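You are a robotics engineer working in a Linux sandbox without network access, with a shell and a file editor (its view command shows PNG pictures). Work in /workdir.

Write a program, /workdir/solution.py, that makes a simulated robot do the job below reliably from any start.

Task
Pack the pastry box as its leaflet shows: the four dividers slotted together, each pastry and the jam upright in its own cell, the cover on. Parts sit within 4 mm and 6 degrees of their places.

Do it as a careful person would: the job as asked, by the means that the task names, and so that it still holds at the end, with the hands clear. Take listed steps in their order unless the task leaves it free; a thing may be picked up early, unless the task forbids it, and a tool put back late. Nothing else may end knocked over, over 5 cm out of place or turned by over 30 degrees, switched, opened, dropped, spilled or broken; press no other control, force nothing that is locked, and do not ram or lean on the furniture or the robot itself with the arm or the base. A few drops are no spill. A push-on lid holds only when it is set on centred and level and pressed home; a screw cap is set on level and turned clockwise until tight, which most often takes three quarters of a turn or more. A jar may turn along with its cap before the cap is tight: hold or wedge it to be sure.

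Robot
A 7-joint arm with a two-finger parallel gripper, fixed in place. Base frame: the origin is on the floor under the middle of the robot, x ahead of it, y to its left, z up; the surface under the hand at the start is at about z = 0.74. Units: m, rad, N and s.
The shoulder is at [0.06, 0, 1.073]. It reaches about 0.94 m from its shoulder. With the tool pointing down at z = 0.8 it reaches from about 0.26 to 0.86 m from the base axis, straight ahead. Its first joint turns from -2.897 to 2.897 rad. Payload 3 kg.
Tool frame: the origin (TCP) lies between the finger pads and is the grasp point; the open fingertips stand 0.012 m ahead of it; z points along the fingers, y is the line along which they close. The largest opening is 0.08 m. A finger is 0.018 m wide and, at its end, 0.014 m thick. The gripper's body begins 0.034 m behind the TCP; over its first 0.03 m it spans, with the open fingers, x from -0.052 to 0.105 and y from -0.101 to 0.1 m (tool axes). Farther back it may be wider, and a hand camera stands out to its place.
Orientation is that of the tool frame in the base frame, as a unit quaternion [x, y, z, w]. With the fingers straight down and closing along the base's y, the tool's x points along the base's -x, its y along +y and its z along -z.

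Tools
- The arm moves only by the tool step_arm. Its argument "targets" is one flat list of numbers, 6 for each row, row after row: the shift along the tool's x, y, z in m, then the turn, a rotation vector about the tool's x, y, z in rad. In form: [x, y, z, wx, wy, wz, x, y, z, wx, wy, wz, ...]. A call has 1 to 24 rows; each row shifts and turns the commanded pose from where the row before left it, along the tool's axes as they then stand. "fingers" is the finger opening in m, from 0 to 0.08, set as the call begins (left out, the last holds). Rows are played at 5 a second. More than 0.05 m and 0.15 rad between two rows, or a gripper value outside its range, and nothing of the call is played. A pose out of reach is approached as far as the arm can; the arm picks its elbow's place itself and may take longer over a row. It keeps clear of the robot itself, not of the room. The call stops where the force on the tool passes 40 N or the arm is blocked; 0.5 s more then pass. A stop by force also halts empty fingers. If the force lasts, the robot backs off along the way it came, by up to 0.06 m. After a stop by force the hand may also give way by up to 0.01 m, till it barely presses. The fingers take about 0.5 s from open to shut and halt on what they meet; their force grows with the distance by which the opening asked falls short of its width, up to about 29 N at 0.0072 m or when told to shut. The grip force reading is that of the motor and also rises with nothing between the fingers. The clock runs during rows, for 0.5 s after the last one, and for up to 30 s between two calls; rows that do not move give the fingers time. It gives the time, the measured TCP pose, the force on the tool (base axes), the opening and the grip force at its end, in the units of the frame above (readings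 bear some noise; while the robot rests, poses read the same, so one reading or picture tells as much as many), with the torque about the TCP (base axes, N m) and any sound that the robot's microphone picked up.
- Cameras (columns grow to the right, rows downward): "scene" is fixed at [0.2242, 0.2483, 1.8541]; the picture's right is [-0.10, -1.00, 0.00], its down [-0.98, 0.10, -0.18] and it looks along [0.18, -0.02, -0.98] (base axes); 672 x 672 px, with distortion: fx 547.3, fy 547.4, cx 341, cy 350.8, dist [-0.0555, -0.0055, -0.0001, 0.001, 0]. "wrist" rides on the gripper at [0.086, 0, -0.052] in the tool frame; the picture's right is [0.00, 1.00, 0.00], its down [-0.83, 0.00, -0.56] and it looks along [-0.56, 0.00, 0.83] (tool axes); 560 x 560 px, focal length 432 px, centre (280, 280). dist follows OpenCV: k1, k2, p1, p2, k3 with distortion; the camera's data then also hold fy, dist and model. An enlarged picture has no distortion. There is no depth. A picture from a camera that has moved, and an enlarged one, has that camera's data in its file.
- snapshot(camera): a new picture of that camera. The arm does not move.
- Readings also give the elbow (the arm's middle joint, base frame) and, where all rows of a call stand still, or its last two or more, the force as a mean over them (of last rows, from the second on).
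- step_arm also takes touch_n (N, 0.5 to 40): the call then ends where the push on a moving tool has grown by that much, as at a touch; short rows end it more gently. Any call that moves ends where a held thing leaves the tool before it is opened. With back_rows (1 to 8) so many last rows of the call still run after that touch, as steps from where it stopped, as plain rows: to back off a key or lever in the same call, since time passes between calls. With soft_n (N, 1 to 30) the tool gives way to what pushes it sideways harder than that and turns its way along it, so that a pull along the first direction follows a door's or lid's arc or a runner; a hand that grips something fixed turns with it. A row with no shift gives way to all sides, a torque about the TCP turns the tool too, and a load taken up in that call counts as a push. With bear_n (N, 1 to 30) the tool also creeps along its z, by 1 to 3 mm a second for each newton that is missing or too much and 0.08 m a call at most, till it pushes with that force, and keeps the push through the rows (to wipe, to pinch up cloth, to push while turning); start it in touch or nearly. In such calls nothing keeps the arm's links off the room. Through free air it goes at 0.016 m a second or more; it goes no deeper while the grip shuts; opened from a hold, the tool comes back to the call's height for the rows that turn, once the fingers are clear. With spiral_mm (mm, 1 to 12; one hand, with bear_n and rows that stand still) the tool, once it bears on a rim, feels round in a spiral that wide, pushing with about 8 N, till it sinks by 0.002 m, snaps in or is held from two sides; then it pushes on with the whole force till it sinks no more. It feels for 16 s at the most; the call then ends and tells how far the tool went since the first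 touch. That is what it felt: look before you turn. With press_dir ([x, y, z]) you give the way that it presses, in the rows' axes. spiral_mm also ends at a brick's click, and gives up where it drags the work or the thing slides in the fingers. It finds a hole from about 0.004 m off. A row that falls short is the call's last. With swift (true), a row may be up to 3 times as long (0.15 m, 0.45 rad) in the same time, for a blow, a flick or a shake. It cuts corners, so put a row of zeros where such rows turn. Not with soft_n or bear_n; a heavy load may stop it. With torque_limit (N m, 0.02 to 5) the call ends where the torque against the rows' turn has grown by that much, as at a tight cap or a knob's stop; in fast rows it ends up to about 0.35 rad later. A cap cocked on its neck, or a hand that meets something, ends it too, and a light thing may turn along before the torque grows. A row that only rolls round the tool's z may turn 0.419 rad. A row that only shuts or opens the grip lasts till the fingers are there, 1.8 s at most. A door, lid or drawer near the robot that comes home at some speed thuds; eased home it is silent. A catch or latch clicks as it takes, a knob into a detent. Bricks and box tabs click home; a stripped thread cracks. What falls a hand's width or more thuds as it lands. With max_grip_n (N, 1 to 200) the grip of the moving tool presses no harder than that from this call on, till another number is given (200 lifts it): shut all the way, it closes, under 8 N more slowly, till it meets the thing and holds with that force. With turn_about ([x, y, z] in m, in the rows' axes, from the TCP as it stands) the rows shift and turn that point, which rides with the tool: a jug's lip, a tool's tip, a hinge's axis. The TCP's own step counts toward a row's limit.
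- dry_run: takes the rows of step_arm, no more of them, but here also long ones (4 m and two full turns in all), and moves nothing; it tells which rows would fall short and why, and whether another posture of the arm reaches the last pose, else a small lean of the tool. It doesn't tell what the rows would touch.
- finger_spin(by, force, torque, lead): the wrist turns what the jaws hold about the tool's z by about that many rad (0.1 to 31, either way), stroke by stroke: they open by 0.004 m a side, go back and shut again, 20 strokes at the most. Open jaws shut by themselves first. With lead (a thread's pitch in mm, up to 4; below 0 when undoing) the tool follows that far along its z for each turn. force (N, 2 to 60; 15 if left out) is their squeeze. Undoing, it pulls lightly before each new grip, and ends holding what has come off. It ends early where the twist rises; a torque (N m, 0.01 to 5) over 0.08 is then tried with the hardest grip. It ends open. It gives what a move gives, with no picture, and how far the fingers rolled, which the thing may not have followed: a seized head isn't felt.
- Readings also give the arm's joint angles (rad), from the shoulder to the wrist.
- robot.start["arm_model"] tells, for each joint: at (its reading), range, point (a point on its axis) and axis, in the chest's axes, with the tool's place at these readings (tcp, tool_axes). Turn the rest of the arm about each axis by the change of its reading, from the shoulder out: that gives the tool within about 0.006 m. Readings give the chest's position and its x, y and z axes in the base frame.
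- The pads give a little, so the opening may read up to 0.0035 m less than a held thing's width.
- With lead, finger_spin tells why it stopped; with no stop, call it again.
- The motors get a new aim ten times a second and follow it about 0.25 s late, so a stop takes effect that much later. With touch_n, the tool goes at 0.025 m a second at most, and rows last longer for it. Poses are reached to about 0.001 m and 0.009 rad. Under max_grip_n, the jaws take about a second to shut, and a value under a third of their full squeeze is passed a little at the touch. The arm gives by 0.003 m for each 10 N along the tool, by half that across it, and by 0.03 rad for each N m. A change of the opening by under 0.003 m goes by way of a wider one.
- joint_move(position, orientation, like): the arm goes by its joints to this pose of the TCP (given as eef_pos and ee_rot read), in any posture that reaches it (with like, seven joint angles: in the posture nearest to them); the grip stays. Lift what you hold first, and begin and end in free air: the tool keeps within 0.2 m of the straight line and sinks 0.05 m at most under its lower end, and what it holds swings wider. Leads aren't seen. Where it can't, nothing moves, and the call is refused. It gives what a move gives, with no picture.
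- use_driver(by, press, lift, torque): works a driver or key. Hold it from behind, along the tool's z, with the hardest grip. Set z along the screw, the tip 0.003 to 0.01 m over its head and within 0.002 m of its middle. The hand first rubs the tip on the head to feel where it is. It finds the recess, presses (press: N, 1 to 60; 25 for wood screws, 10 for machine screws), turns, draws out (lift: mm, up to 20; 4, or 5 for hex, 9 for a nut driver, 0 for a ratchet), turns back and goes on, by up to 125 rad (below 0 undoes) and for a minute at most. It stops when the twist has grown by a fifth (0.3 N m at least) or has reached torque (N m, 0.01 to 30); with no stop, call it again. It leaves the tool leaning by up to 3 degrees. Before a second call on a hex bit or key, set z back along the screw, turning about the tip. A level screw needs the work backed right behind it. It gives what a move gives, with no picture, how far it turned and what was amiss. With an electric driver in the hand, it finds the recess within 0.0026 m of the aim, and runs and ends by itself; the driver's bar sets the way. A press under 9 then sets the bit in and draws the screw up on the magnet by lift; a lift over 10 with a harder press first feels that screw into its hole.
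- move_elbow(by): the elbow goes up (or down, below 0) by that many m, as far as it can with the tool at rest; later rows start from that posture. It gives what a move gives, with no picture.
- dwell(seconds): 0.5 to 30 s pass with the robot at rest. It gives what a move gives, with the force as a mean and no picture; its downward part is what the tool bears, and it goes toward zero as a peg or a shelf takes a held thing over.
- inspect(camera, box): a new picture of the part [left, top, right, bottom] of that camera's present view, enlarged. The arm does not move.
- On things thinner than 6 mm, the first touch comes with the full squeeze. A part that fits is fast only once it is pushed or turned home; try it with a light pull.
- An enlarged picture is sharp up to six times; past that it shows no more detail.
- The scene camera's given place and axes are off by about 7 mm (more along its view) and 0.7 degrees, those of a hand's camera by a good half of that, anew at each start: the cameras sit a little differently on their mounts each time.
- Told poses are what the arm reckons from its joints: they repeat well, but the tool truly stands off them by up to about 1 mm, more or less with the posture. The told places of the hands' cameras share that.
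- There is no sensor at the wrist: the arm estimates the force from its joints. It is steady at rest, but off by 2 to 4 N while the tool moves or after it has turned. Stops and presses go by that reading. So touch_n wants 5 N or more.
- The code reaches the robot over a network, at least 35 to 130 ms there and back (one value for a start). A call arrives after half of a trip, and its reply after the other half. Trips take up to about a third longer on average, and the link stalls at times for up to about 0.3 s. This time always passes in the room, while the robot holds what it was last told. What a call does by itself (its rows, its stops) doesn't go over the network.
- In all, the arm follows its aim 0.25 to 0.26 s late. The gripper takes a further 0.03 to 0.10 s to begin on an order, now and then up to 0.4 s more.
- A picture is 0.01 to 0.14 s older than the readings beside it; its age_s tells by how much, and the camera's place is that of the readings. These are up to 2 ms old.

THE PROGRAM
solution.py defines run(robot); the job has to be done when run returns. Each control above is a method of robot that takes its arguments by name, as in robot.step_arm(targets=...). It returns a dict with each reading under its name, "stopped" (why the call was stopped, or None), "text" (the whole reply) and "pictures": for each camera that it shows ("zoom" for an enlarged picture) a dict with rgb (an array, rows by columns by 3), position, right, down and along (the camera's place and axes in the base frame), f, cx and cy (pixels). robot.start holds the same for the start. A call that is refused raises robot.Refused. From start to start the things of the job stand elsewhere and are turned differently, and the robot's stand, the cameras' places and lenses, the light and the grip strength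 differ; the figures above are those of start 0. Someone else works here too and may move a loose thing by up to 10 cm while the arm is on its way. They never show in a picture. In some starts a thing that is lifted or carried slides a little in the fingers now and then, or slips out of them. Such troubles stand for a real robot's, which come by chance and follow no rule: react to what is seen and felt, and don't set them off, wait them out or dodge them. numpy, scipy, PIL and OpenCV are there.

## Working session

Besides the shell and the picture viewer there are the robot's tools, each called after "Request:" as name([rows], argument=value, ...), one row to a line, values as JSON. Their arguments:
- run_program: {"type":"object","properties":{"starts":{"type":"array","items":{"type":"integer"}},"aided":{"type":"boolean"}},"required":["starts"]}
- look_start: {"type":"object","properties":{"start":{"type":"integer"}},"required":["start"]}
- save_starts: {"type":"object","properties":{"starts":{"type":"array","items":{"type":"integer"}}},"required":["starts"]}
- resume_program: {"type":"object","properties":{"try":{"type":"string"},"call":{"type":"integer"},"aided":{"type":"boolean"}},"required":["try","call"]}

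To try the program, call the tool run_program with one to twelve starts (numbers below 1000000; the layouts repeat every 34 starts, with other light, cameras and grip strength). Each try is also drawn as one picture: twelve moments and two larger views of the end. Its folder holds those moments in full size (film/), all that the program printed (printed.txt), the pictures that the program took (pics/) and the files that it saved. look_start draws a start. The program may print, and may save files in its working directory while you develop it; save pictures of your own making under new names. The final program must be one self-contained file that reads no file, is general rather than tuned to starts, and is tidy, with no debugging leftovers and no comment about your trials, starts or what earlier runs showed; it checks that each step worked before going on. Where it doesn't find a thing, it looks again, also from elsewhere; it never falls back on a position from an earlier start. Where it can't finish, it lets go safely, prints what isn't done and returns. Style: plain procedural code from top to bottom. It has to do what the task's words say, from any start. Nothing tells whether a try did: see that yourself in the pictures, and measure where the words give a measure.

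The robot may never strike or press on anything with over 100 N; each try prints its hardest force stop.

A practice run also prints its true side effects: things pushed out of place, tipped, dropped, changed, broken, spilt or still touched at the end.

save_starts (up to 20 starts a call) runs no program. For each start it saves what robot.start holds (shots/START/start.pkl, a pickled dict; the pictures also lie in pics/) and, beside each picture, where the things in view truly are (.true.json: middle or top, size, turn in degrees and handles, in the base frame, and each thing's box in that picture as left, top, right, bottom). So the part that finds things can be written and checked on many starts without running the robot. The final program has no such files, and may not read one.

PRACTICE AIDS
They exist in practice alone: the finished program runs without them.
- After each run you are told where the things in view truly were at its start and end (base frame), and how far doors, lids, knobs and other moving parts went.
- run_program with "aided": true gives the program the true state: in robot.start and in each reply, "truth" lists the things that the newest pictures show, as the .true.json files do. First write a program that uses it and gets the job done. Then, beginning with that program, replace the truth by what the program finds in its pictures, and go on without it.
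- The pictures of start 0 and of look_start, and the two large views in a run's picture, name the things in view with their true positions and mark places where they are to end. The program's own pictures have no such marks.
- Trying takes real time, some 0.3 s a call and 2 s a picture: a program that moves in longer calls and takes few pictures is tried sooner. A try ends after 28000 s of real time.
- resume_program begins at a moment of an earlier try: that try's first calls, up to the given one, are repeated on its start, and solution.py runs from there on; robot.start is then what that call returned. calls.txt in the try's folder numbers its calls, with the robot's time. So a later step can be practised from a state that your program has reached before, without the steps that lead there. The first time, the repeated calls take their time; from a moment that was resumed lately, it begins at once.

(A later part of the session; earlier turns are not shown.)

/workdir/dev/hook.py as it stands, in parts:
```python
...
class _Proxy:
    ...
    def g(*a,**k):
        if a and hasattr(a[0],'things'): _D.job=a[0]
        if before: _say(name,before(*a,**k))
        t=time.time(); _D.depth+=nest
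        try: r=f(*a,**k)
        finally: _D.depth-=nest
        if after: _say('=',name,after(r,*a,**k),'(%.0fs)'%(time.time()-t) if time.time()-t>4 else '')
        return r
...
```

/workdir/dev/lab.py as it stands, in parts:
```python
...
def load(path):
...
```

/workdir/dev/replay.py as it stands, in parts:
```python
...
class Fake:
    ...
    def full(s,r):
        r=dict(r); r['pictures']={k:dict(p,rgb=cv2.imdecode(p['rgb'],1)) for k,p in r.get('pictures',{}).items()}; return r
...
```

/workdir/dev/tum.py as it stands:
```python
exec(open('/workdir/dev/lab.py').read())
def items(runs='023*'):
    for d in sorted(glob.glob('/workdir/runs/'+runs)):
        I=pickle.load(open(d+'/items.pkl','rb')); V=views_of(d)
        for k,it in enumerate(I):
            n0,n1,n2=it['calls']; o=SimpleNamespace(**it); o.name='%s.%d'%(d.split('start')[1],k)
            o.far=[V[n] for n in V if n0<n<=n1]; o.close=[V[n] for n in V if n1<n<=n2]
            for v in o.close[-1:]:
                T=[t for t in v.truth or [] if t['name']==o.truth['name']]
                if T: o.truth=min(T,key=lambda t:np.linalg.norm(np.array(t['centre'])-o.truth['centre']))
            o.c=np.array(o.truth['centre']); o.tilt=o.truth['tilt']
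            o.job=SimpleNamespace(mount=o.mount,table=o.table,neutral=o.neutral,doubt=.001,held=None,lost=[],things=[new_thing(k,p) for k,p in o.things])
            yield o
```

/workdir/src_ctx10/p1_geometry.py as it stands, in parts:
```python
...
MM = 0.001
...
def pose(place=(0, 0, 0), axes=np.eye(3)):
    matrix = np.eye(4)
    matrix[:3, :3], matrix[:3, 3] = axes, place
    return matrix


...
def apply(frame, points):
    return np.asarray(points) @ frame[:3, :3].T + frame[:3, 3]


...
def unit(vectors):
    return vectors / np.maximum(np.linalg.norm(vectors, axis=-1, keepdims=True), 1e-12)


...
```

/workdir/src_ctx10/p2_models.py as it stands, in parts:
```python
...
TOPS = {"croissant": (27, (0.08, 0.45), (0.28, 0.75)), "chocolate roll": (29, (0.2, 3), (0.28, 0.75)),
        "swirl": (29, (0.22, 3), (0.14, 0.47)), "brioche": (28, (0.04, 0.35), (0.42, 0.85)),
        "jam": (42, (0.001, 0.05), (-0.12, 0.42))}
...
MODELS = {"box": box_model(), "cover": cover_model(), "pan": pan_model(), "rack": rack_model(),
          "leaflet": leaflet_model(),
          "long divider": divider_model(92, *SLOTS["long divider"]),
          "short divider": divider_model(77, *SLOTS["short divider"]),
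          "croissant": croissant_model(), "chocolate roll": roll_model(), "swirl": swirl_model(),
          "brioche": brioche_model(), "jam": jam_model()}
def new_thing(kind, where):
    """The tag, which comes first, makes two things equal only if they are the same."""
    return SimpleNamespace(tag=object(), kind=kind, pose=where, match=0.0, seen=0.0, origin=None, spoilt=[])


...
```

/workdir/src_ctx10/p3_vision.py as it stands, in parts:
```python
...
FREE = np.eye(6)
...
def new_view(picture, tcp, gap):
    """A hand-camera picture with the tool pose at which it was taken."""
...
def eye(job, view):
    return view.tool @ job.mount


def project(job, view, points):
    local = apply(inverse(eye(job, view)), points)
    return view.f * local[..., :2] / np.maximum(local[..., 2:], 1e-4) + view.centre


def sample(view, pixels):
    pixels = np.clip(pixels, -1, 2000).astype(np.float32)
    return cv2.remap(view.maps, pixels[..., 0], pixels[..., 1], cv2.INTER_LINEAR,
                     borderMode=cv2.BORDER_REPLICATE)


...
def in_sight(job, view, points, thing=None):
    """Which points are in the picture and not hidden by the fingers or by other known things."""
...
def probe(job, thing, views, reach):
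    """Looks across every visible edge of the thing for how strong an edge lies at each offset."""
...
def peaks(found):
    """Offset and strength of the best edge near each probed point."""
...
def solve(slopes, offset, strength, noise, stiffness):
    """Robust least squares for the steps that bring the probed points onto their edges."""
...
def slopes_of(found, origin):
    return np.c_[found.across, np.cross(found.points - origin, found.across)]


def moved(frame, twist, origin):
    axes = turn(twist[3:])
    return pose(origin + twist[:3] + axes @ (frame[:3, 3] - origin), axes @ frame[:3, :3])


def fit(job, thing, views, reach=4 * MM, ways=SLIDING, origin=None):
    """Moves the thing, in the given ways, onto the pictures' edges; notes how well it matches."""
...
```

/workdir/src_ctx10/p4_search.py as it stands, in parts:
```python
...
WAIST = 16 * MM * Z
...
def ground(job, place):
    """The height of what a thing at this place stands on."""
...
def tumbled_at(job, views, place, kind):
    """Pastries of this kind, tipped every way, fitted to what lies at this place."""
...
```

View /workdir/view/tum0.png

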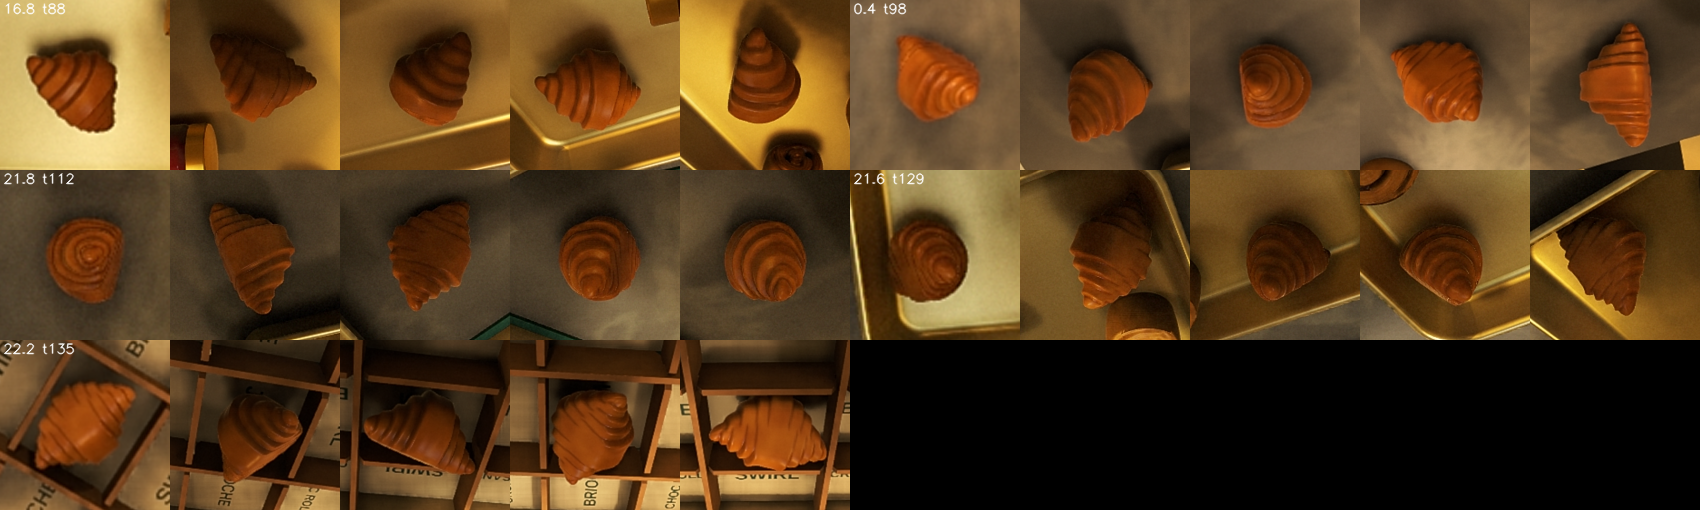

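View /workdir/view/tum1.png

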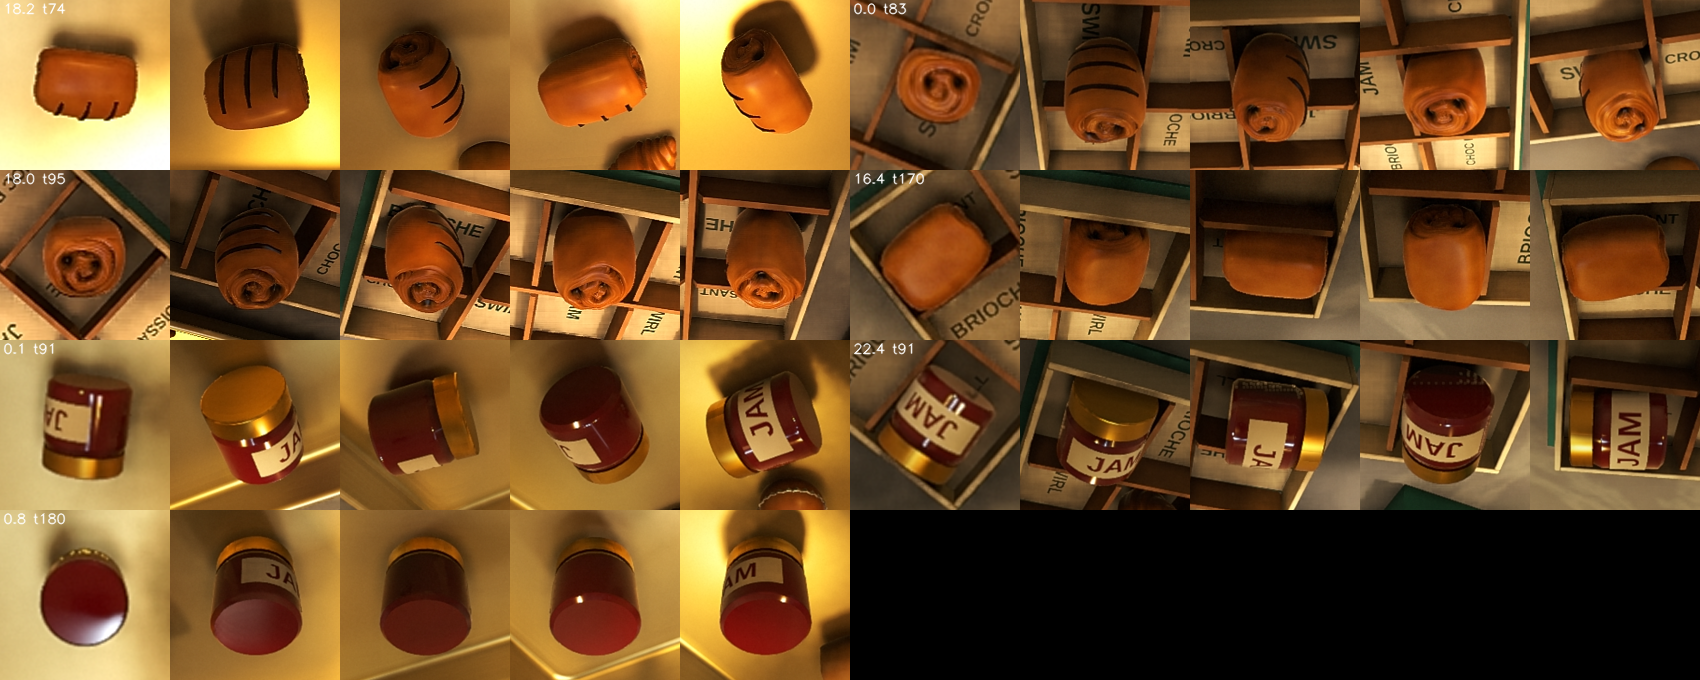

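View /workdir/view/tum2.png

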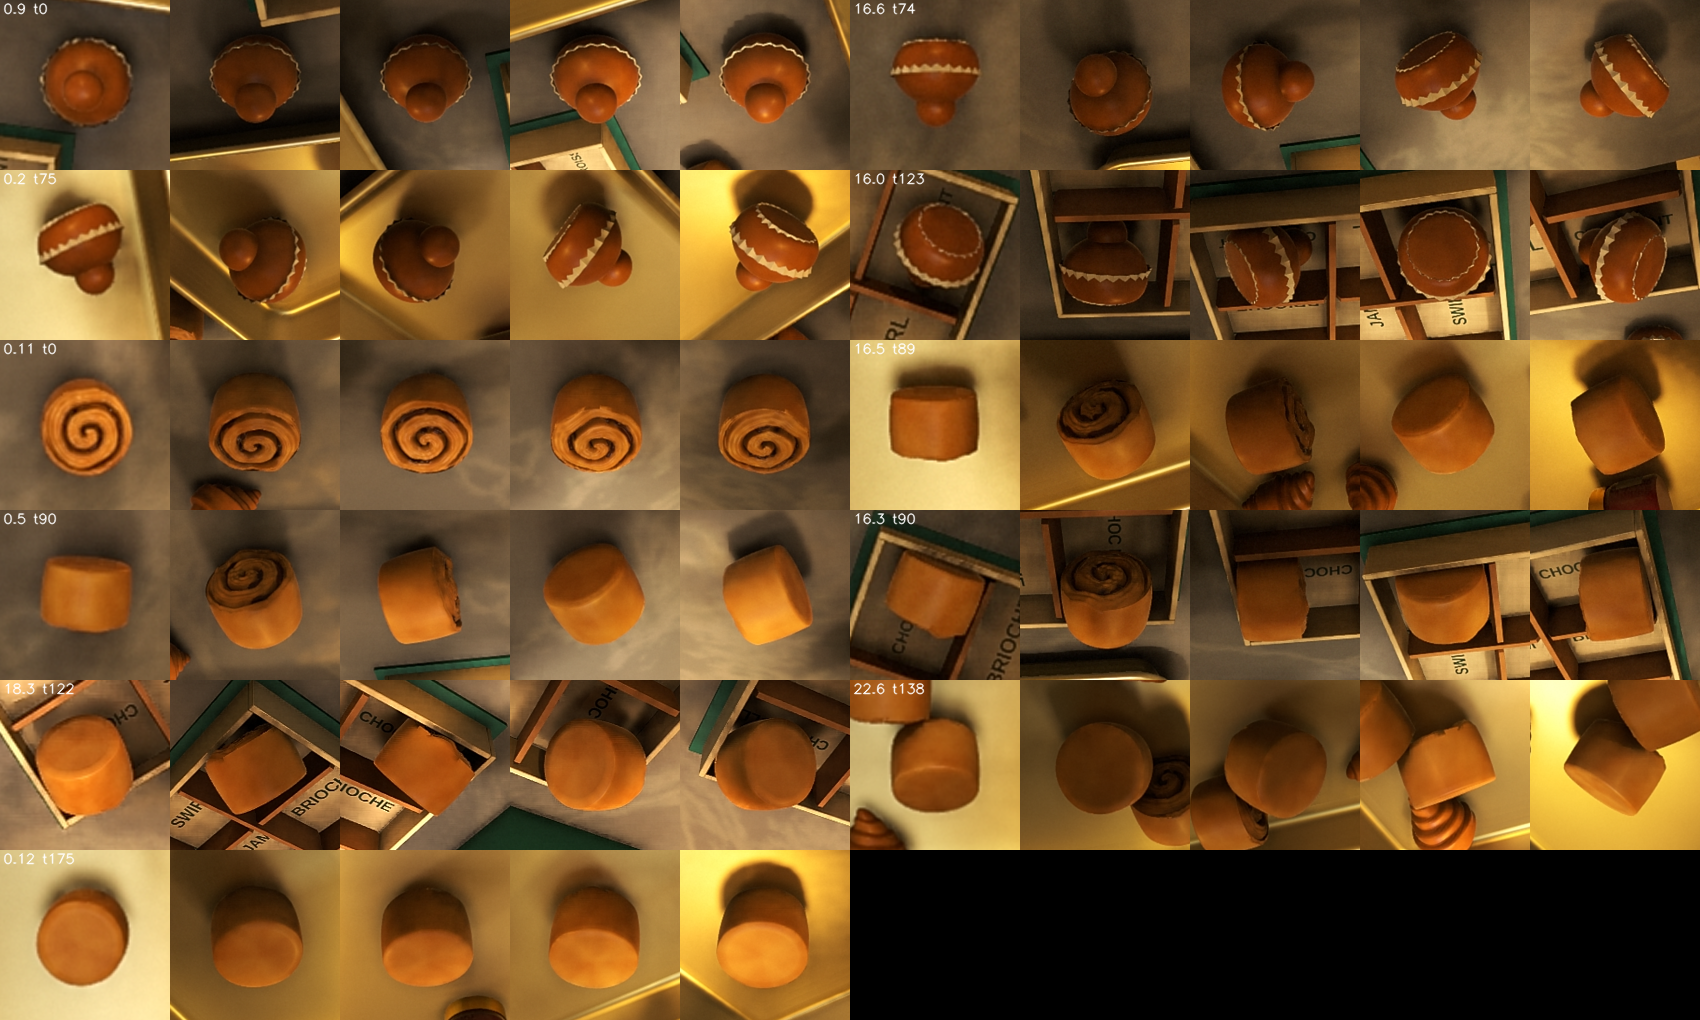

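```bash
cd /workdir && cat > dev/t45.py <<'E'
exec(open('/workdir/dev/tum.py').read())
H={'chocolate roll':15.5,'swirl':15,'croissant':16,'brioche':19.5,'jam':21}
rng=np.random.default_rng(0); R={}
for o in items(sys.argv[1]):
    if len(sys.argv)>2 and o.kind[:4] not in sys.argv[2:]: continue
    t0=time.time(); place=np.r_[o.c[:2]+rng.normal(0,.003,2),ground(o.job,o.c)]
    G=sorted(tumbled_at(o.job,o.close,place,o.kind),key=lambda g:-g.match)
    def s(g): return 'm%.2f t%3.0f e%.0f'%(g.match,np.degrees(np.arccos(np.clip(g.pose[2,2],-1,1))),np.linalg.norm(apply(g.pose,H[o.kind]*MM*Z)-o.c)/MM)
    if not G: print(o.name,o.kind[:5],o.tilt,'none'); continue
    other=[g for g in G if g.pose[:3,2]@G[0].pose[:3,2]<.9]
    bad=abs(np.degrees(np.arccos(np.clip(G[0].pose[2,2],-1,1)))-o.tilt)>10
    print('%-5s %s %3d'%(o.name,o.kind[:5],o.tilt),'|',s(G[0]),'|',s(other[0]) if other else '','%.0fs'%(time.time()-t0),'BAD' if bad else '',flush=True); R[o.name]=[g.pose for g in G]
E
(python dev/t45.py '023_start[01]*' > /tmp/a.txt &  python dev/t45.py '023_start2*' > /tmp/b.txt; wait); cat /tmp/a.txt /tmp/b.txt | sort -k2,2 -k3,3n
```

```text
0.2   brioc  75 | m0.62 t 71 e1 | m0.44 t144 e8 12s 
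0.3   brioc 125 | m0.54 t122 e1 | m0.52 t 49 e14 12s 
0.0   choco  83 | m0.67 t 83 e1 | m0.56 t 84 e2 14s 
0.4   crois  98 | m0.64 t102 e1 | m0.51 t 93 e2 29s 
0.6   crois 130 | m0.55 t160 e5 | m0.53 t 65 e7 26s BAD
0.1   jam  91 | m0.44 t154 e7 | m0.42 t140 e11 16s BAD
0.8   jam 180 | m0.71 t180 e1 | m0.46 t152 e9 15s 
0.5   swirl  90 | m0.75 t 89 e1 | m0.48 t157 e1 12s 
0.7   swirl  90 | m0.50 t146 e2 | m0.50 t141 e1 11s BAD
22.8  brioc   0 | m0.61 t 24 e4 |  13s BAD
27.0  brioc   0 | m0.57 t177 e10 |  12s BAD
16.6  brioc  74 | m0.63 t 72 e1 | m0.51 t140 e14 14s 
18.4  brioc  74 | m0.62 t 73 e1 | m0.52 t 35 e5 12s 
22.5  brioc  74 | m0.54 t139 e14 | m0.52 t 36 e6 14s BAD
16.0  brioc 123 | m0.57 t142 e3 | m0.52 t110 e3 14s BAD
27.2  brioc 123 | m0.59 t127 e1 | m0.52 t 45 e15 12s 
18.2  choco  74 | m0.49 t170 e3 | m0.40 t108 e3 12s BAD
21.4  choco  74 | m0.54 t144 e2 | m0.42 t107 e12 13s BAD
18.0  choco  95 | m0.63 t 93 e1 | m0.51 t 91 e2 13s 
16.4  choco 170 | m0.61 t161 e1 | m0.55 t153 e3 13s 
16.8  crois  88 | m0.59 t 83 e1 | m0.45 t113 e4 28s 
27.1  crois  88 | m0.58 t 84 e1 | m0.57 t 23 e3 28s 
16.2  crois  98 | m0.61 t 99 e1 | m0.45 t 88 e3 29s 
18.6  crois  98 | m0.58 t 97 e1 | m0.48 t 64 e3 15s 
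21.1  crois  98 | m0.63 t102 e1 | m0.55 t140 e4 28s 
21.8  crois 112 | m0.65 t115 e2 | m0.50 t103 e4 28s 
0.10  crois 113 | m0.62 t109 e1 | m0.52 t139 e2 27s 
21.6  crois 129 | m0.60 t131 e2 | m0.51 t105 e7 26s 
18.7  crois 130 | m0.62 t131 e1 | m0.48 t 42 e6 16s 
22.2  crois 135 | m0.51 t109 e3 | m0.48 t 85 e8 28s BAD
16.1  jam  91 | m0.45 t143 e11 | m0.44 t146 e7 15s BAD
16.7  jam  91 | m0.66 t 89 e1 | m0.64 t 90 e1 18s 
18.8  jam  91 | m0.48 t144 e12 | m0.43 t168 e10 8s BAD
21.2  jam  91 | m0.64 t 88 e2 | m0.48 t 72 e6 16s 
21.9  jam  91 | m0.65 t 90 e1 | m0.62 t 90 e1 15s 
22.4  jam  91 | m0.54 t164 e16 | m0.53 t137 e11 15s BAD
27.4  jam  91 | m0.48 t157 e7 | m0.48 t123 e8 16s BAD
27.7  jam  91 | m0.58 t 91 e1 | m0.49 t177 e9 14s 
18.1  jam 180 | m0.66 t180 e1 | m0.43 t 90 e7 15s 
0.11  swirl   0 | m0.77 t178 e2 | m0.59 t110 e1 13s BAD
16.5  swirl  89 | m0.48 t118 e3 | m0.47 t115 e4 14s BAD
21.5  swirl  89 | m0.74 t 91 e2 | m0.71 t 89 e1 11s 
22.7  swirl  89 | m0.49 t150 e1 | m0.47 t149 e2 13s BAD
16.3  swirl  90 | m0.66 t 92 e1 | m0.64 t 91 e2 13s 
18.5  swirl  90 | m0.50 t141 e1 | m0.49 t147 e1 11s BAD
18.9  swirl  90 | m0.70 t 89 e2 | m0.69 t 91 e1 5s 
21.7  swirl  90 | m0.53 t104 e2 | m0.50 t147 e1 10s BAD
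22.1  swirl  90 | m0.67 t 89 e2 | m0.48 t146 e1 13s 
27.3  swirl  90 | m0.52 t144 e2 | m0.52 t 41 e2 12s BAD
27.6  swirl  90 | m0.70 t 89 e1 | m0.48 t156 e1 11s 
18.3  swirl 122 | m0.66 t 60 e1 | m0.65 t120 e0 10s BAD
22.6  swirl 138 | m0.73 t134 e1 | m0.71 t 44 e2 11s 
0.12  swirl 175 | m0.78 t175 e1 | m0.51 t113 e2 12s 
22.0  swirl 175 | m0.77 t175 e2 | m0.52 t111 e2 12s 
0.9 brioc 0 none
16.9 brioc 0 none
21.0 brioc 0 none
21.3 brioc 0 none
22.3 brioc 0 none
27.5 brioc 0 none
21.10 choco  95 | m0.66 t 93 e2 | m0.46 t 92 e3 12s 
21.11 swirl 175 | m0.74 t175 e2 | m0.53 t111 e2 11s 
21.12 swirl 175 | m0.75 t175 e2 | m0.50 t 90 e2 11s 
```

```bash
cd /workdir && cat > dev/t46.py <<'E'
exec(open('/workdir/dev/tum.py').read())
H={'chocolate roll':15.5,'swirl':15,'croissant':16,'brioche':19.5,'jam':21}
def roll_in(job,thing,views,reaches):
    size=MODELS[thing.kind].size
    for reach in reaches:
        found=probe(job,thing,views,reach)
        if found is None: break
        centre=apply(thing.pose,WAIST); offset,strength=peaks(found)
        step=solve(slopes_of(found,centre),offset,strength,np.full(len(offset),reach/3),np.repeat([1,size**2],3)/(8*MM)**2)
        thing.pose=moved(thing.pose,step,centre)
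        thing.match=np.mean(np.minimum(strength/.12,1)*np.exp(-.5*(offset/(reach/4))**2))
    return thing
def attitudes(kind):
    if MODELS[kind].period: return [a for a in Rotation.create_group('I').as_matrix() if MODELS[kind].period>4 or a[:,0]@(.3,.5,.8)>0]
    return [a for a in Rotation.create_group('I').as_matrix() if a[:,0]@(.3,.5,.8)>0]
def tumbled_at(job,views,place,kind):
    first=fit(job,new_thing('swirl',pose(place+.004*Z)),views,14*MM,FREE[:3]); c=apply(first.pose,WAIST) if 0 else place+.02*Z
    G=[new_thing(kind,pose(c,a)@pose(-WAIST)) for a in attitudes(kind)]
    for reaches,keep in (((14,10,8,6),16),((6,6,4,4),8)):
        G=sorted([roll_in(job,g,views,np.array(reaches)*MM) for g in G],key=lambda g:-g.match)[:keep]
    return [fit(job,g,views,0,FREE,apply(g.pose,WAIST)) for g in G]
rng=np.random.default_rng(0); R={}
for o in items(sys.argv[1]):
    if len(sys.argv)>2 and o.kind[:4] not in sys.argv[2:]: continue
    t0=time.time(); place=np.r_[o.c[:2]+rng.normal(0,.003,2),ground(o.job,o.c)]
    G=sorted(tumbled_at(o.job,o.close,place,o.kind),key=lambda g:-g.match)
    def s(g): return 'm%.2f t%3.0f e%.0f'%(g.match,np.degrees(np.arccos(np.clip(g.pose[2,2],-1,1))),np.linalg.norm(apply(g.pose,H[o.kind]*MM*Z)-o.c)/MM)
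    if not G: print(o.name,o.kind[:5],o.tilt,'none'); continue
    other=[g for g in G if g.pose[:3,2]@G[0].pose[:3,2]<.9]
    bad=abs(np.degrees(np.arccos(np.clip(G[0].pose[2,2],-1,1)))-o.tilt)>10
    print('%-5s %s %3d'%(o.name,o.kind[:5],o.tilt),'|',s(G[0]),'x%d'%(len(G)-len(other)),'|',s(other[0]) if other else '','%.0fs'%(time.time()-t0),'BAD' if bad else '',flush=True); R[o.name]=[g.pose for g in G]
pickle.dump(R,open('/tmp/R%s.pkl'%('2' in sys.argv[1][5:]),'wb'))
E
(python dev/t46.py '023_start[01]*' > /tmp/a.txt &  python dev/t46.py '023_start2*' > /tmp/b.txt; wait); cat /tmp/a.txt /tmp/b.txt | sort -b -k2,2 -k3,3n
```

```text
0.9   brioc   0 | m0.82 t  1 e1 x5 | m0.56 t178 e11 2s 
16.9  brioc   0 | m0.83 t  2 e1 x4 | m0.58 t176 e11 2s 
21.0  brioc   0 | m0.79 t  1 e1 x6 | m0.79 t158 e14 2s 
21.3  brioc   0 | m0.72 t  4 e1 x2 | m0.62 t179 e10 2s 
22.3  brioc   0 | m0.80 t  2 e1 x5 | m0.56 t113 e9 2s 
22.8  brioc   0 | m0.81 t  2 e1 x3 | m0.56 t171 e12 2s 
27.0  brioc   0 | m0.82 t  1 e1 x4 | m0.66 t178 e10 2s 
27.5  brioc   0 | m0.77 t  1 e1 x3 | m0.57 t173 e13 2s 
16.6  brioc  74 | m0.76 t 72 e1 x5 | m0.58 t 36 e6 2s 
18.4  brioc  74 | m0.75 t 72 e1 x5 | m0.62 t 37 e6 2s 
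22.5  brioc  74 | m0.79 t 70 e1 x4 | m0.61 t 36 e6 2s 
0.2   brioc  75 | m0.75 t 71 e1 x5 | m0.56 t 40 e6 2s 
16.0  brioc 123 | m0.65 t122 e0 x5 | m0.59 t 46 e15 2s 
27.2  brioc 123 | m0.70 t127 e1 x6 | m0.60 t 45 e15 2s 
0.3   brioc 125 | m0.64 t 50 e14 x2 | m0.62 t123 e2 2s BAD
18.2  choco  74 | m0.78 t 72 e0 x6 | m0.62 t155 e2 2s 
21.4  choco  74 | m0.78 t 69 e2 x6 | m0.65 t150 e2 2s 
0.0   choco  83 | m0.79 t 84 e1 x4 | m0.65 t 84 e2 2s 
18.0  choco  95 | m0.75 t 93 e1 x2 | m0.61 t 89 e3 2s 
21.10 choco  95 | m0.78 t 93 e2 x7 | m0.56 t 84 e4 2s 
16.4  choco 170 | m0.83 t173 e1 x6 | m0.56 t122 e2 2s 
16.8  crois  88 | m0.72 t 85 e1 x6 | m0.60 t 13 e3 9s 
27.1  crois  88 | m0.68 t 84 e1 x4 | m0.56 t 16 e4 9s 
0.4   crois  98 | m0.75 t101 e1 x6 | m0.64 t134 e3 8s 
16.2  crois  98 | m0.73 t 99 e1 x7 | m0.59 t130 e3 8s 
18.6  crois  98 | m0.69 t 98 e1 x4 | m0.58 t 60 e3 9s 
21.1  crois  98 | m0.74 t102 e1 x4 | m0.66 t133 e3 8s 
21.8  crois 112 | m0.76 t115 e2 x2 | m0.66 t124 e2 9s 
0.10  crois 113 | m0.73 t116 e1 x7 | m0.60 t134 e3 9s 
21.6  crois 129 | m0.72 t131 e2 x6 | m0.63 t117 e3 9s 
0.6   crois 130 | m0.68 t127 e1 x4 | m0.65 t161 e5 8s 
18.7  crois 130 | m0.73 t129 e1 x8 |  10s 
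22.2  crois 135 | m0.73 t144 e1 x6 | m0.64 t150 e4 8s 
0.1   jam  91 | m0.78 t 89 e0 x3 | m0.77 t 89 e1 2s 
16.1  jam  91 | m0.80 t 89 e1 x3 | m0.80 t 90 e1 2s 
16.7  jam  91 | m0.78 t 89 e1 x3 | m0.76 t 90 e1 2s 
18.8  jam  91 | m0.79 t 90 e1 x3 | m0.74 t 91 e1 2s 
21.2  jam  91 | m0.82 t 89 e1 x4 | m0.78 t 90 e2 2s 
21.9  jam  91 | m0.75 t 90 e1 x3 | m0.73 t 89 e1 2s 
22.4  jam  91 | m0.63 t158 e16 x2 | m0.61 t141 e11 2s BAD
27.4  jam  91 | m0.77 t 90 e1 x4 | m0.62 t100 e1 2s 
27.7  jam  91 | m0.76 t 90 e1 x4 | m0.68 t 90 e1 3s 
0.8   jam 180 | m0.84 t180 e1 x5 | m0.81 t  2 e1 2s 
18.1  jam 180 | m0.78 t180 e1 x2 | m0.76 t  2 e1 2s 
0.11  swirl   0 | m0.91 t178 e2 x5 | m0.85 t  3 e1 2s BAD
16.5  swirl  89 | m0.79 t 91 e3 x3 | m0.77 t 88 e2 2s 
21.5  swirl  89 | m0.87 t 91 e2 x5 | m0.84 t 89 e1 1s 
22.7  swirl  89 | m0.87 t 92 e2 x5 | m0.86 t 88 e1 2s 
0.5   swirl  90 | m0.90 t 91 e2 x4 | m0.89 t 89 e1 2s 
0.7   swirl  90 | m0.84 t 90 e2 x3 | m0.83 t 90 e1 2s 
16.3  swirl  90 | m0.75 t 89 e1 x3 | m0.75 t 88 e2 2s 
18.5  swirl  90 | m0.82 t 90 e1 x3 | m0.81 t 90 e0 2s 
18.9  swirl  90 | m0.82 t 89 e2 x3 | m0.82 t 91 e1 2s 
21.7  swirl  90 | m0.81 t 89 e2 x4 | m0.80 t 90 e2 2s 
22.1  swirl  90 | m0.82 t 89 e3 x4 | m0.79 t 90 e2 2s 
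27.3  swirl  90 | m0.79 t 89 e2 x3 | m0.77 t 88 e1 2s 
27.6  swirl  90 | m0.83 t 91 e2 x5 | m0.82 t 89 e1 2s 
18.3  swirl 122 | m0.79 t 59 e1 x5 | m0.79 t120 e0 1s BAD
22.6  swirl 138 | m0.85 t135 e1 x4 | m0.84 t 44 e2 2s 
0.12  swirl 175 | m0.92 t175 e1 x5 | m0.88 t  5 e3 2s 
21.11 swirl 175 | m0.88 t  6 e3 x4 | m0.88 t175 e2 2s BAD
21.12 swirl 175 | m0.89 t175 e2 x5 | m0.85 t  5 e3 2s 
22.0  swirl 175 | m0.92 t175 e2 x5 | m0.88 t  5 e3 2s 
```

```bash
cd /workdir && cat > dev/t47.py <<'E'
exec(open('/workdir/dev/tum.py').read())
R={**pickle.load(open('/tmp/RTrue.pkl','rb')),**pickle.load(open('/tmp/RFalse.pkl','rb'))}
def face(job,thing,views,height,up):
    steps = np.arange(-12, 13)
    spots = apply(thing.pose, np.dstack([*np.meshgrid(steps, steps), np.full((25, 25), height)]) * MM)
    views = [view for view in views if in_sight(job, view, spots[::8, ::8].reshape(-1, 3), thing).mean() > 0.9]
    fr=lambda view: up*unit(eye(job, view)[:3, 3] - spots[12,12])@thing.pose[:3,2]
    if not views: return '  -'
    view=max(views,key=fr)
    if fr(view)<.25: return '  (%.2f)'%fr(view)
    light, red, yellow = sample(view, project(job, view, spots)).transpose(2, 0, 1)
    depth = max(np.percentile(ndimage.grey_closing(light, (5, 5)) - light, 90), 0.002)
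    return 'cos%.2f d%.3f r%.2f y%.2f'%(fr(view),depth,np.median(red) - job.neutral,np.median(yellow) - view.usual[2])
out=[]
for o in items():
    t=new_thing(o.kind,R[o.name][0])
    if o.kind in('croissant',): t2=0
    out.append('%-5s %s %3d t%3.0f | top %-30s | bot %s'%(o.name,o.kind[:5],o.tilt,np.degrees(np.arccos(t.pose[2,2])),face(o.job,t,o.close+o.far,TOPS[o.kind][0],1),face(o.job,t,o.close+o.far,0,-1)))
print('\n'.join(sorted(out,key=lambda s:s[6:15])))
E
python dev/t47.py
```

```text
0.9   brioc   0 t  1 | top cos0.97 d0.108 r0.59 y0.82     | bot   (-0.76)
16.9  brioc   0 t  2 | top cos0.99 d0.092 r0.61 y0.90     | bot   (-0.78)
21.0  brioc   0 t  1 | top cos0.99 d0.086 r0.53 y0.74     | bot   (-0.78)
21.3  brioc   0 t  4 | top cos0.99 d0.093 r0.56 y0.86     | bot   (-0.76)
22.3  brioc   0 t  2 | top cos0.98 d0.071 r0.55 y0.85     | bot   (-0.75)
22.8  brioc   0 t  2 | top cos0.98 d0.052 r0.54 y0.86     | bot   (-0.75)
27.0  brioc   0 t  1 | top cos0.99 d0.084 r0.62 y0.90     | bot   (-0.75)
27.5  brioc   0 t  1 | top cos0.96 d0.079 r0.62 y0.89     | bot   (-0.73)
16.6  brioc  74 t 72 | top cos0.82 d0.168 r0.52 y0.69     | bot   (0.24)
18.4  brioc  74 t 72 | top cos0.74 d0.115 r0.52 y0.82     | bot   (0.15)
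22.5  brioc  74 t 70 | top cos0.81 d0.152 r0.49 y0.66     | bot   (0.18)
0.2   brioc  75 t 71 | top cos0.72 d0.194 r0.54 y0.35     | bot   (0.21)
16.0  brioc 123 t122 | top   (0.16)                       | bot cos0.96 d0.073 r0.56 y0.81
27.2  brioc 123 t127 | top   (-0.05)                      | bot cos0.87 d0.059 r0.61 y0.20
0.3   brioc 125 t 50 | top cos0.85 d0.065 r0.65 y1.04     | bot   (-0.13)
18.2  choco  74 t 72 | top cos0.84 d0.872 r0.54 y0.35     | bot cos0.31 d0.050 r0.47 y0.46
21.4  choco  74 t 69 | top cos0.75 d0.833 r0.52 y0.22     | bot   (0.14)
0.0   choco  83 t 84 | top cos0.70 d0.756 r0.49 y0.46     | bot   (0.07)
18.0  choco  95 t 93 | top cos0.54 d0.665 r0.47 y0.17     | bot cos0.58 d0.055 r0.57 y0.76
21.10 choco  95 t 93 | top cos0.57 d0.685 r0.46 y0.06     | bot cos0.60 d0.058 r0.55 y0.38
16.4  choco 170 t173 | top   (-0.80)                      | bot cos0.98 d0.041 r0.51 y0.58
16.8  crois  88 t 85 | top cos0.69 d0.195 r0.61 y0.48     | bot cos0.51 d0.128 r0.48 y0.33
27.1  crois  88 t 84 | top cos0.76 d0.213 r0.56 y0.45     | bot cos0.57 d0.164 r0.64 y0.09
0.4   crois  98 t101 | top cos0.49 d0.188 r0.51 y0.78     | bot cos0.77 d0.154 r0.66 y1.13
16.2  crois  98 t 99 | top cos0.53 d0.125 r0.54 y0.25     | bot cos0.76 d0.124 r0.57 y0.23
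18.6  crois  98 t 98 | top   -                            | bot cos0.31 d0.053 r0.35 y0.51
21.1  crois  98 t102 | top cos0.39 d0.203 r0.49 y0.75     | bot cos0.63 d0.123 r0.64 y1.02
21.8  crois 112 t115 | top   (0.23)                       | bot cos0.92 d0.152 r0.57 y0.80
0.10  crois 113 t116 | top   (0.02)                       | bot cos0.84 d0.177 r0.62 y1.05
21.6  crois 129 t131 | top   (-0.12)                      | bot cos0.81 d0.117 r0.49 y0.72
0.6   crois 130 t127 | top   (-0.07)                      | bot cos0.89 d0.168 r0.61 y1.08
18.7  crois 130 t129 | top   (-0.14)                      | bot cos0.87 d0.184 r0.59 y1.24
22.2  crois 135 t144 | top   -                            | bot cos0.94 d0.162 r0.55 y0.74
0.1   jam  91 t 89 | top cos0.61 d0.017 r0.46 y1.18     | bot cos0.54 d0.049 r0.74 y-0.13
16.1  jam  91 t 89 | top cos0.60 d0.067 r0.86 y-0.18    | bot cos0.60 d0.020 r0.46 y1.25
16.7  jam  91 t 89 | top cos0.61 d0.090 r0.55 y-0.33    | bot cos0.54 d0.023 r0.48 y0.88
18.8  jam  91 t 90 | top cos0.60 d0.029 r0.21 y0.92     | bot cos0.61 d0.055 r0.72 y-0.01
21.2  jam  91 t 89 | top cos0.47 d0.031 r0.45 y1.46     | bot cos0.43 d0.074 r0.71 y-0.14
21.9  jam  91 t 90 | top cos0.40 d0.068 r0.21 y0.50     | bot   (-0.07)
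22.4  jam  91 t158 | top   -                            | bot cos0.91 d0.395 r0.30 y0.38
27.4  jam  91 t 90 | top cos0.56 d0.089 r0.85 y-0.07    | bot cos0.61 d0.045 r0.49 y1.48
27.7  jam  91 t 90 | top cos0.64 d0.034 r0.53 y1.29     | bot cos0.62 d0.137 r0.64 y-0.21
0.8   jam 180 t180 | top   (-0.77)                      | bot cos0.98 d0.034 r1.24 y-0.28
18.1  jam 180 t180 | top   (-0.77)                      | bot cos0.99 d0.029 r1.52 y-0.17
0.11  swirl   0 t178 | top   (-0.74)                      | bot cos0.97 d0.707 r0.40 y0.67
16.5  swirl  89 t 91 | top cos0.55 d0.039 r0.50 y0.69     | bot cos0.64 d0.714 r0.42 y0.13
21.5  swirl  89 t 91 | top cos0.59 d0.039 r0.50 y0.97     | bot cos0.65 d0.765 r0.40 y0.61
22.7  swirl  89 t 92 | top cos0.56 d0.036 r0.38 y0.71     | bot cos0.48 d0.548 r0.35 y0.67
0.5   swirl  90 t 91 | top cos0.56 d0.032 r0.52 y1.01     | bot cos0.65 d0.659 r0.41 y0.71
0.7   swirl  90 t 90 | top cos0.55 d0.035 r0.52 y0.72     | bot cos0.60 d0.589 r0.41 y0.33
16.3  swirl  90 t 89 | top cos0.67 d0.554 r0.40 y0.44     | bot   (0.09)
18.5  swirl  90 t 90 | top cos0.55 d0.041 r0.46 y0.71     | bot cos0.60 d0.608 r0.42 y0.38
18.9  swirl  90 t 89 | top cos0.58 d0.034 r0.38 y0.34     | bot cos0.59 d0.826 r0.50 y0.39
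21.7  swirl  90 t 89 | top cos0.59 d0.046 r0.51 y0.79     | bot cos0.60 d0.640 r0.38 y0.25
22.1  swirl  90 t 89 | top cos0.58 d0.028 r0.44 y0.59     | bot cos0.62 d0.585 r0.40 y0.24
27.3  swirl  90 t 89 | top cos0.54 d0.077 r0.50 y0.54     | bot cos0.60 d0.569 r0.45 y0.05
27.6  swirl  90 t 91 | top cos0.47 d0.068 r0.35 y0.69     | bot cos0.65 d0.672 r0.42 y0.45
18.3  swirl 122 t 59 | top cos0.77 d0.021 r0.43 y0.62     | bot   (-0.06)
22.6  swirl 138 t135 | top   (-0.15)                      | bot cos0.95 d0.026 r0.44 y0.50
0.12  swirl 175 t175 | top   (-0.71)                      | bot cos0.96 d0.016 r0.38 y0.61
21.11 swirl 175 t  6 | top cos0.98 d0.025 r0.40 y0.82     | bot   (-0.70)
21.12 swirl 175 t175 | top   (-0.71)                      | bot cos0.96 d0.023 r0.37 y0.55
22.0  swirl 175 t175 | top   (-0.69)                      | bot cos0.97 d0.015 r0.37 y0.46
```

```bash
cd /workdir && cat dev/slips.py | head -30; grep -H "held thing\|left the tool" runs/01[2-9]*/debug.txt runs/02*/debug.txt | cut -c1-170 | head -50
```

```text
import glob,re,sys,collections
S=collections.defaultdict(lambda:[0,0,0,[]])
for d in sorted(sum([glob.glob('/workdir/runs/%s*/debug.txt'%a) for a in sys.argv[1:]],[])):
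    cur=None
    for l in open(d):
        m=re.search(r'  pick_up (\w+)[ ]?@.* tip(\S+) across(\S+)',l)
        if m:
            ac=int(m.group(3))%180; cur=(m.group(1),'tumbled' if 'TUMBLED' in l else 'tip%s'%m.group(2)+(' ac%d'%ac if m.group(1) in('choco','crois') else '')); new=1; slid=0
        if not cur: continue
        if ('= pick_up True' in l or 'left the tool' in l) and new: S[cur][0]+=1; new=0
        if 'left the tool' in l: S[cur][2]+=1; S[cur][3].append(d.split('/')[-2].replace('_start','.')); cur=None
        elif 'CHANGED' in l and not slid and float(l.split('CHANGED')[1].split()[0])>1.8: S[cur][1]+=1; slid=1
for k in sorted(S): print(k,'n %d slid %d out %d'%tuple(S[k][:3]),' '.join(S[k][3]))
runs/012_start2/debug.txt:196  386   STOP stopped in row 15: the held thing left the tool; the commanded pose is [0.4290 0.4147 0.8271] [0.6 -0.5 -2.2] 0.0356
runs/015_start1/debug.txt:240  436   STOP stopped in row 8: the held thing left the tool; the commanded pose is  [0.6313 0.2415 0.8346] [2.0 2.8 0.5] 0.0
runs/015_start5/debug.txt:274  501   STOP stopped in row 11: the held thing left the tool; the commanded pose is [0.4397 0.3445 0.8264] [2.0 0.0 1.3] 0.0288
runs/015_start5/debug.txt:295  543   STOP stopped in row 9: the held thing left the tool; the commanded pose is  [0.3599 0.3693 0.8256] [3.7 -2.6 -0.3] 0.035
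runs/015_start5/debug.txt:361  658   STOP stopped in row 11: the held thing left the tool; the commanded pose is [0.4299 0.3792 0.8228] [-3.2 0.6 0.2] 0.0174
runs/015_start6/debug.txt:182  349     STOP stopped in row 3: the held thing left the tool; the commanded pose is  [0.6048 0.1757 0.8232] [0.7 -0.7 -2.2] 0.0224
runs/015_start9/debug.txt:199  403     STOP stopped in row 3: the held thing left the tool; the commanded pose is  [0.5617 -0.0470 0.8000] [-0.5 -0.1 -0.8] 0.0235
runs/020_start0/debug.txt:261  456     STOP stopped in row 3: the held thing left the tool; the commanded pose is  [0.4793 0.0449 0.8248] [1.5 0.5 0.1] 0.0216
runs/020_start10/debug.txt:214  428   STOP stopped in row 17: the held thing left the tool; the commanded pose is [0.3556 0.5231 0.8234] [-3.5 1.9 -1.6] 0.025
runs/020_start10/debug.txt:254  514   STOP stopped in row 12: the held thing left the tool; the commanded pose is [0.3538 0.5156 0.8234] [0.1 -0.4 -1.1] 0.024
runs/020_start3/debug.txt:207  378   STOP stopped in row 9: the held thing left the tool; the commanded pose is  [0.5071 0.4086 0.8243] [1.4 0.0 -0.2] 0.0252
runs/020_start7/debug.txt:335  595     STOP stopped in row 3: the held thing left the tool; the commanded pose is  [0.7421 0.3033 0.7949] [-0.7 1.4 1.4] 0.0344
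runs/020_start8/debug.txt:294  553     STOP stopped in row 3: the held thing left the tool; the commanded pose is  [0.6450 0.2121 0.7946] [0.2 -2.2 -1.4] 0.0255
runs/021_start23/debug.txt:165  312     STOP stopped in row 4: the held thing left the tool; the commanded pose is  [0.5375 0.1671 0.7961] [1.9 -1.8 1.2] 0.0274
runs/021_start23/debug.txt:313  596     STOP stopped in row 4: the held thing left the tool; the commanded pose is  [0.8754 0.2567 0.8157] [1.3 0.2 -0.1] 0.0194
runs/021_start23/debug.txt:336  651   STOP stopped in row 11: the held thing left the tool; the commanded pose is [0.6896 0.1765 0.8221] [-4.4 1.9 6.6] 0.0194
runs/021_start3/debug.txt:370  719     STOP stopped in row 4: the held thing left the tool; the commanded pose is  [0.6577 0.1654 0.8205] [-0.2 -0.4 -0.1] 0.0177
runs/022_start10/debug.txt:273  553   STOP stopped in row 11: the held thing left the tool; the commanded pose is [0.2685 0.4136 0.8279] [-1.0 -0.7 -1.2] 0.0216
runs/022_start10/debug.txt:615 1366   STOP stopped in row 10: the held thing left the tool; the commanded pose is [0.4190 0.3358 0.8190] [-0.3 1.0 0.0] 0.0278
runs/022_start16/debug.txt:165  309   STOP stopped in row 16: the held thing left the tool; the commanded pose is [0.6764 0.3107 0.8222] [0.1 -0.9 -2.2] 0.0265
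runs/022_start16/debug.txt:208  423   STOP stopped in row 16: the held thing left the tool; the commanded pose is [0.5917 0.2771 0.8219] [-0.5 -0.1 2.1] 0.0281
runs/022_start16/debug.txt:231  504     STOP stopped in row 5: the held thing left the tool; the commanded pose is  [0.6915 0.2935 0.8143] [1.4 0.2 -2.1] 0.0251
runs/022_start21/debug.txt:276  514     STOP stopped in row 4: the held thing left the tool; the commanded pose is  [0.7529 0.1095 0.7945] [0.3 -0.9 3.6] 0.0342
runs/023_start0/debug.txt:457  894 STOP stopped in row 12: the held thing left the tool; the commanded pose is [0.6364 0.1792 0.8622] [-2.2 1.4 -0.1] 0.0332
runs/023_start18/debug.txt:546 1087 STOP stopped in row 3: the held thing left the tool; the commanded pose is  [0.6517 0.2042 0.8026] [1.1 -0.1 0.4] 0.0281
runs/023_start22/debug.txt:326  629   STOP stopped in row 5: the held thing left the tool; the commanded pose is  [0.5990 0.5009 0.8205] [0.6 0.1 -0.8] 0.0302
```

```bash
cd /workdir && grep -n "neutral\|usual\|TOPS\|likeness" src/*.py dev/hook.py dev/xlib.py dev/lab.py dev/replay.py | cut -c1-170
```

```text
src/p2_models.py:34:TOPS = {"croissant": (27, (0.08, 0.45), (0.28, 0.75)), "chocolate roll": (29, (0.2, 3), (0.28, 0.75)),
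src/p3_vision.py:17:                           maps=maps, usual=np.median(maps[:400:4, ::4], axis=(0, 1)))
src/p3_vision.py:210:def likeness(job, thing, views):
src/p3_vision.py:212:    height, lines, redness = TOPS[thing.kind]
src/p3_vision.py:222:    red = np.median(red) - job.neutral
src/p3_vision.py:223:    pale = max(0, 0.3 - np.median(yellow) + view.usual[2])
src/p4_search.py:81:            colours -= np.float32([view.usual[0], job.neutral, 0])
src/p4_search.py:92:    """From 0 to 1, given brightness and redness over what is usual in the picture."""
src/p4_search.py:187:    thing.match *= likeness(job, thing, views)
src/p4_search.py:204:    return [judge(job, guess, views, 9 * MM) for guess in guesses if likeness(job, guess, views) > 0.45]
src/p8_scene.py:34:        job.things, job.neutral = [], np.median([view.usual[1] for view in views])
src/p9_job.py:373:                          side=bearing(aim - SHOULDER), surveys=0, mount=MOUNT, doubt=4 * MM, table=TABLE, neutral=0.0)
dev/xlib.py:25:    job=SimpleNamespace(robot=robot,reading=robot.start,gap=.08,held=None,hold=None,things=[],lost=[],contents=[],mistakes=[],side=.8,mount=MOUNT,doubt=.00
dev/lab.py:30:    job=SimpleNamespace(mount=MOUNT.copy(),things=[],doubt=.004,table=.74,mistakes=[],neutral=np.median([v.usual[1] for v in V if v.tag=='survey'] or [.17])
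dev/replay.py:36:    job=SimpleNamespace(mount=MOUNT.copy(),things=[],doubt=.004,table=.74,mistakes=[],held=None,lost=[],neutral=np.median([v.usual[1] for v in first[:5]]
```

```bash
cd /workdir && python - <<'E'
exec(open('/workdir/dev/lab.py').read())
for d in sorted(glob.glob('runs/022*')+glob.glob('runs/020*')):
    L=pickle.load(open(d+'/calls.pkl','rb')); U=[]; last=L[0][2]
    for n,k,r in L:
        if n=='snapshot' and len(U)<5:
            p=dict(r['pictures']['wrist']); p['rgb']=cv2.imdecode(p['rgb'],1); U.append(new_view(p,(0,0,0),0).usual)
    print(d[5:],np.median(U,0).round(2),np.ptp(U,axis=0).round(2),end=' ;  ')
E
```

```text
020_start0 [5.03 0.18 0.33] [0.21 0.08 0.16] ;  020_start10 [4.82 0.14 0.32] [0.47 0.04 0.19] ;  020_start17 [4.99 0.16 0.39] [0.19 0.05 0.1 ] ;  020_start23 [5.07 0.14 0.31] [0.34 0.07 0.15] ;  020_start3 [4.83 0.11 0.34] [0.39 0.1  0.21] ;  020_start4 [5.02 0.14 0.28] [0.47 0.07 0.2 ] ;  020_start7 [4.99 0.19 0.3 ] [0.28 0.07 0.13] ;  020_start8 [4.95 0.16 0.26] [0.39 0.04 0.13] ;  022_start0 [5.03 0.18 0.34] [0.21 0.08 0.16] ;  022_start10 [4.82 0.14 0.32] [0.47 0.04 0.19] ;  022_start16 [4.99 0.19 0.41] [0.46 0.14 0.19] ;  022_start18 [5.12 0.21 0.36] [0.56 0.09 0.16] ;  022_start20 [4.96 0.23 0.37] [0.49 0.03 0.15] ;  022_start21 [4.95 0.16 0.39] [0.17 0.07 0.2 ] ;  022_start22 [4.87 0.16 0.34] [0.42 0.05 0.13] ;  022_start24 [5.13 0.09 0.34] [0.21 0.11 0.23] ;  022_start25 [4.76 0.14 0.39] [0.19 0.08 0.12] ;  022_start26 [4.86 0.17 0.32] [0.42 0.08 0.18] ;  
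```

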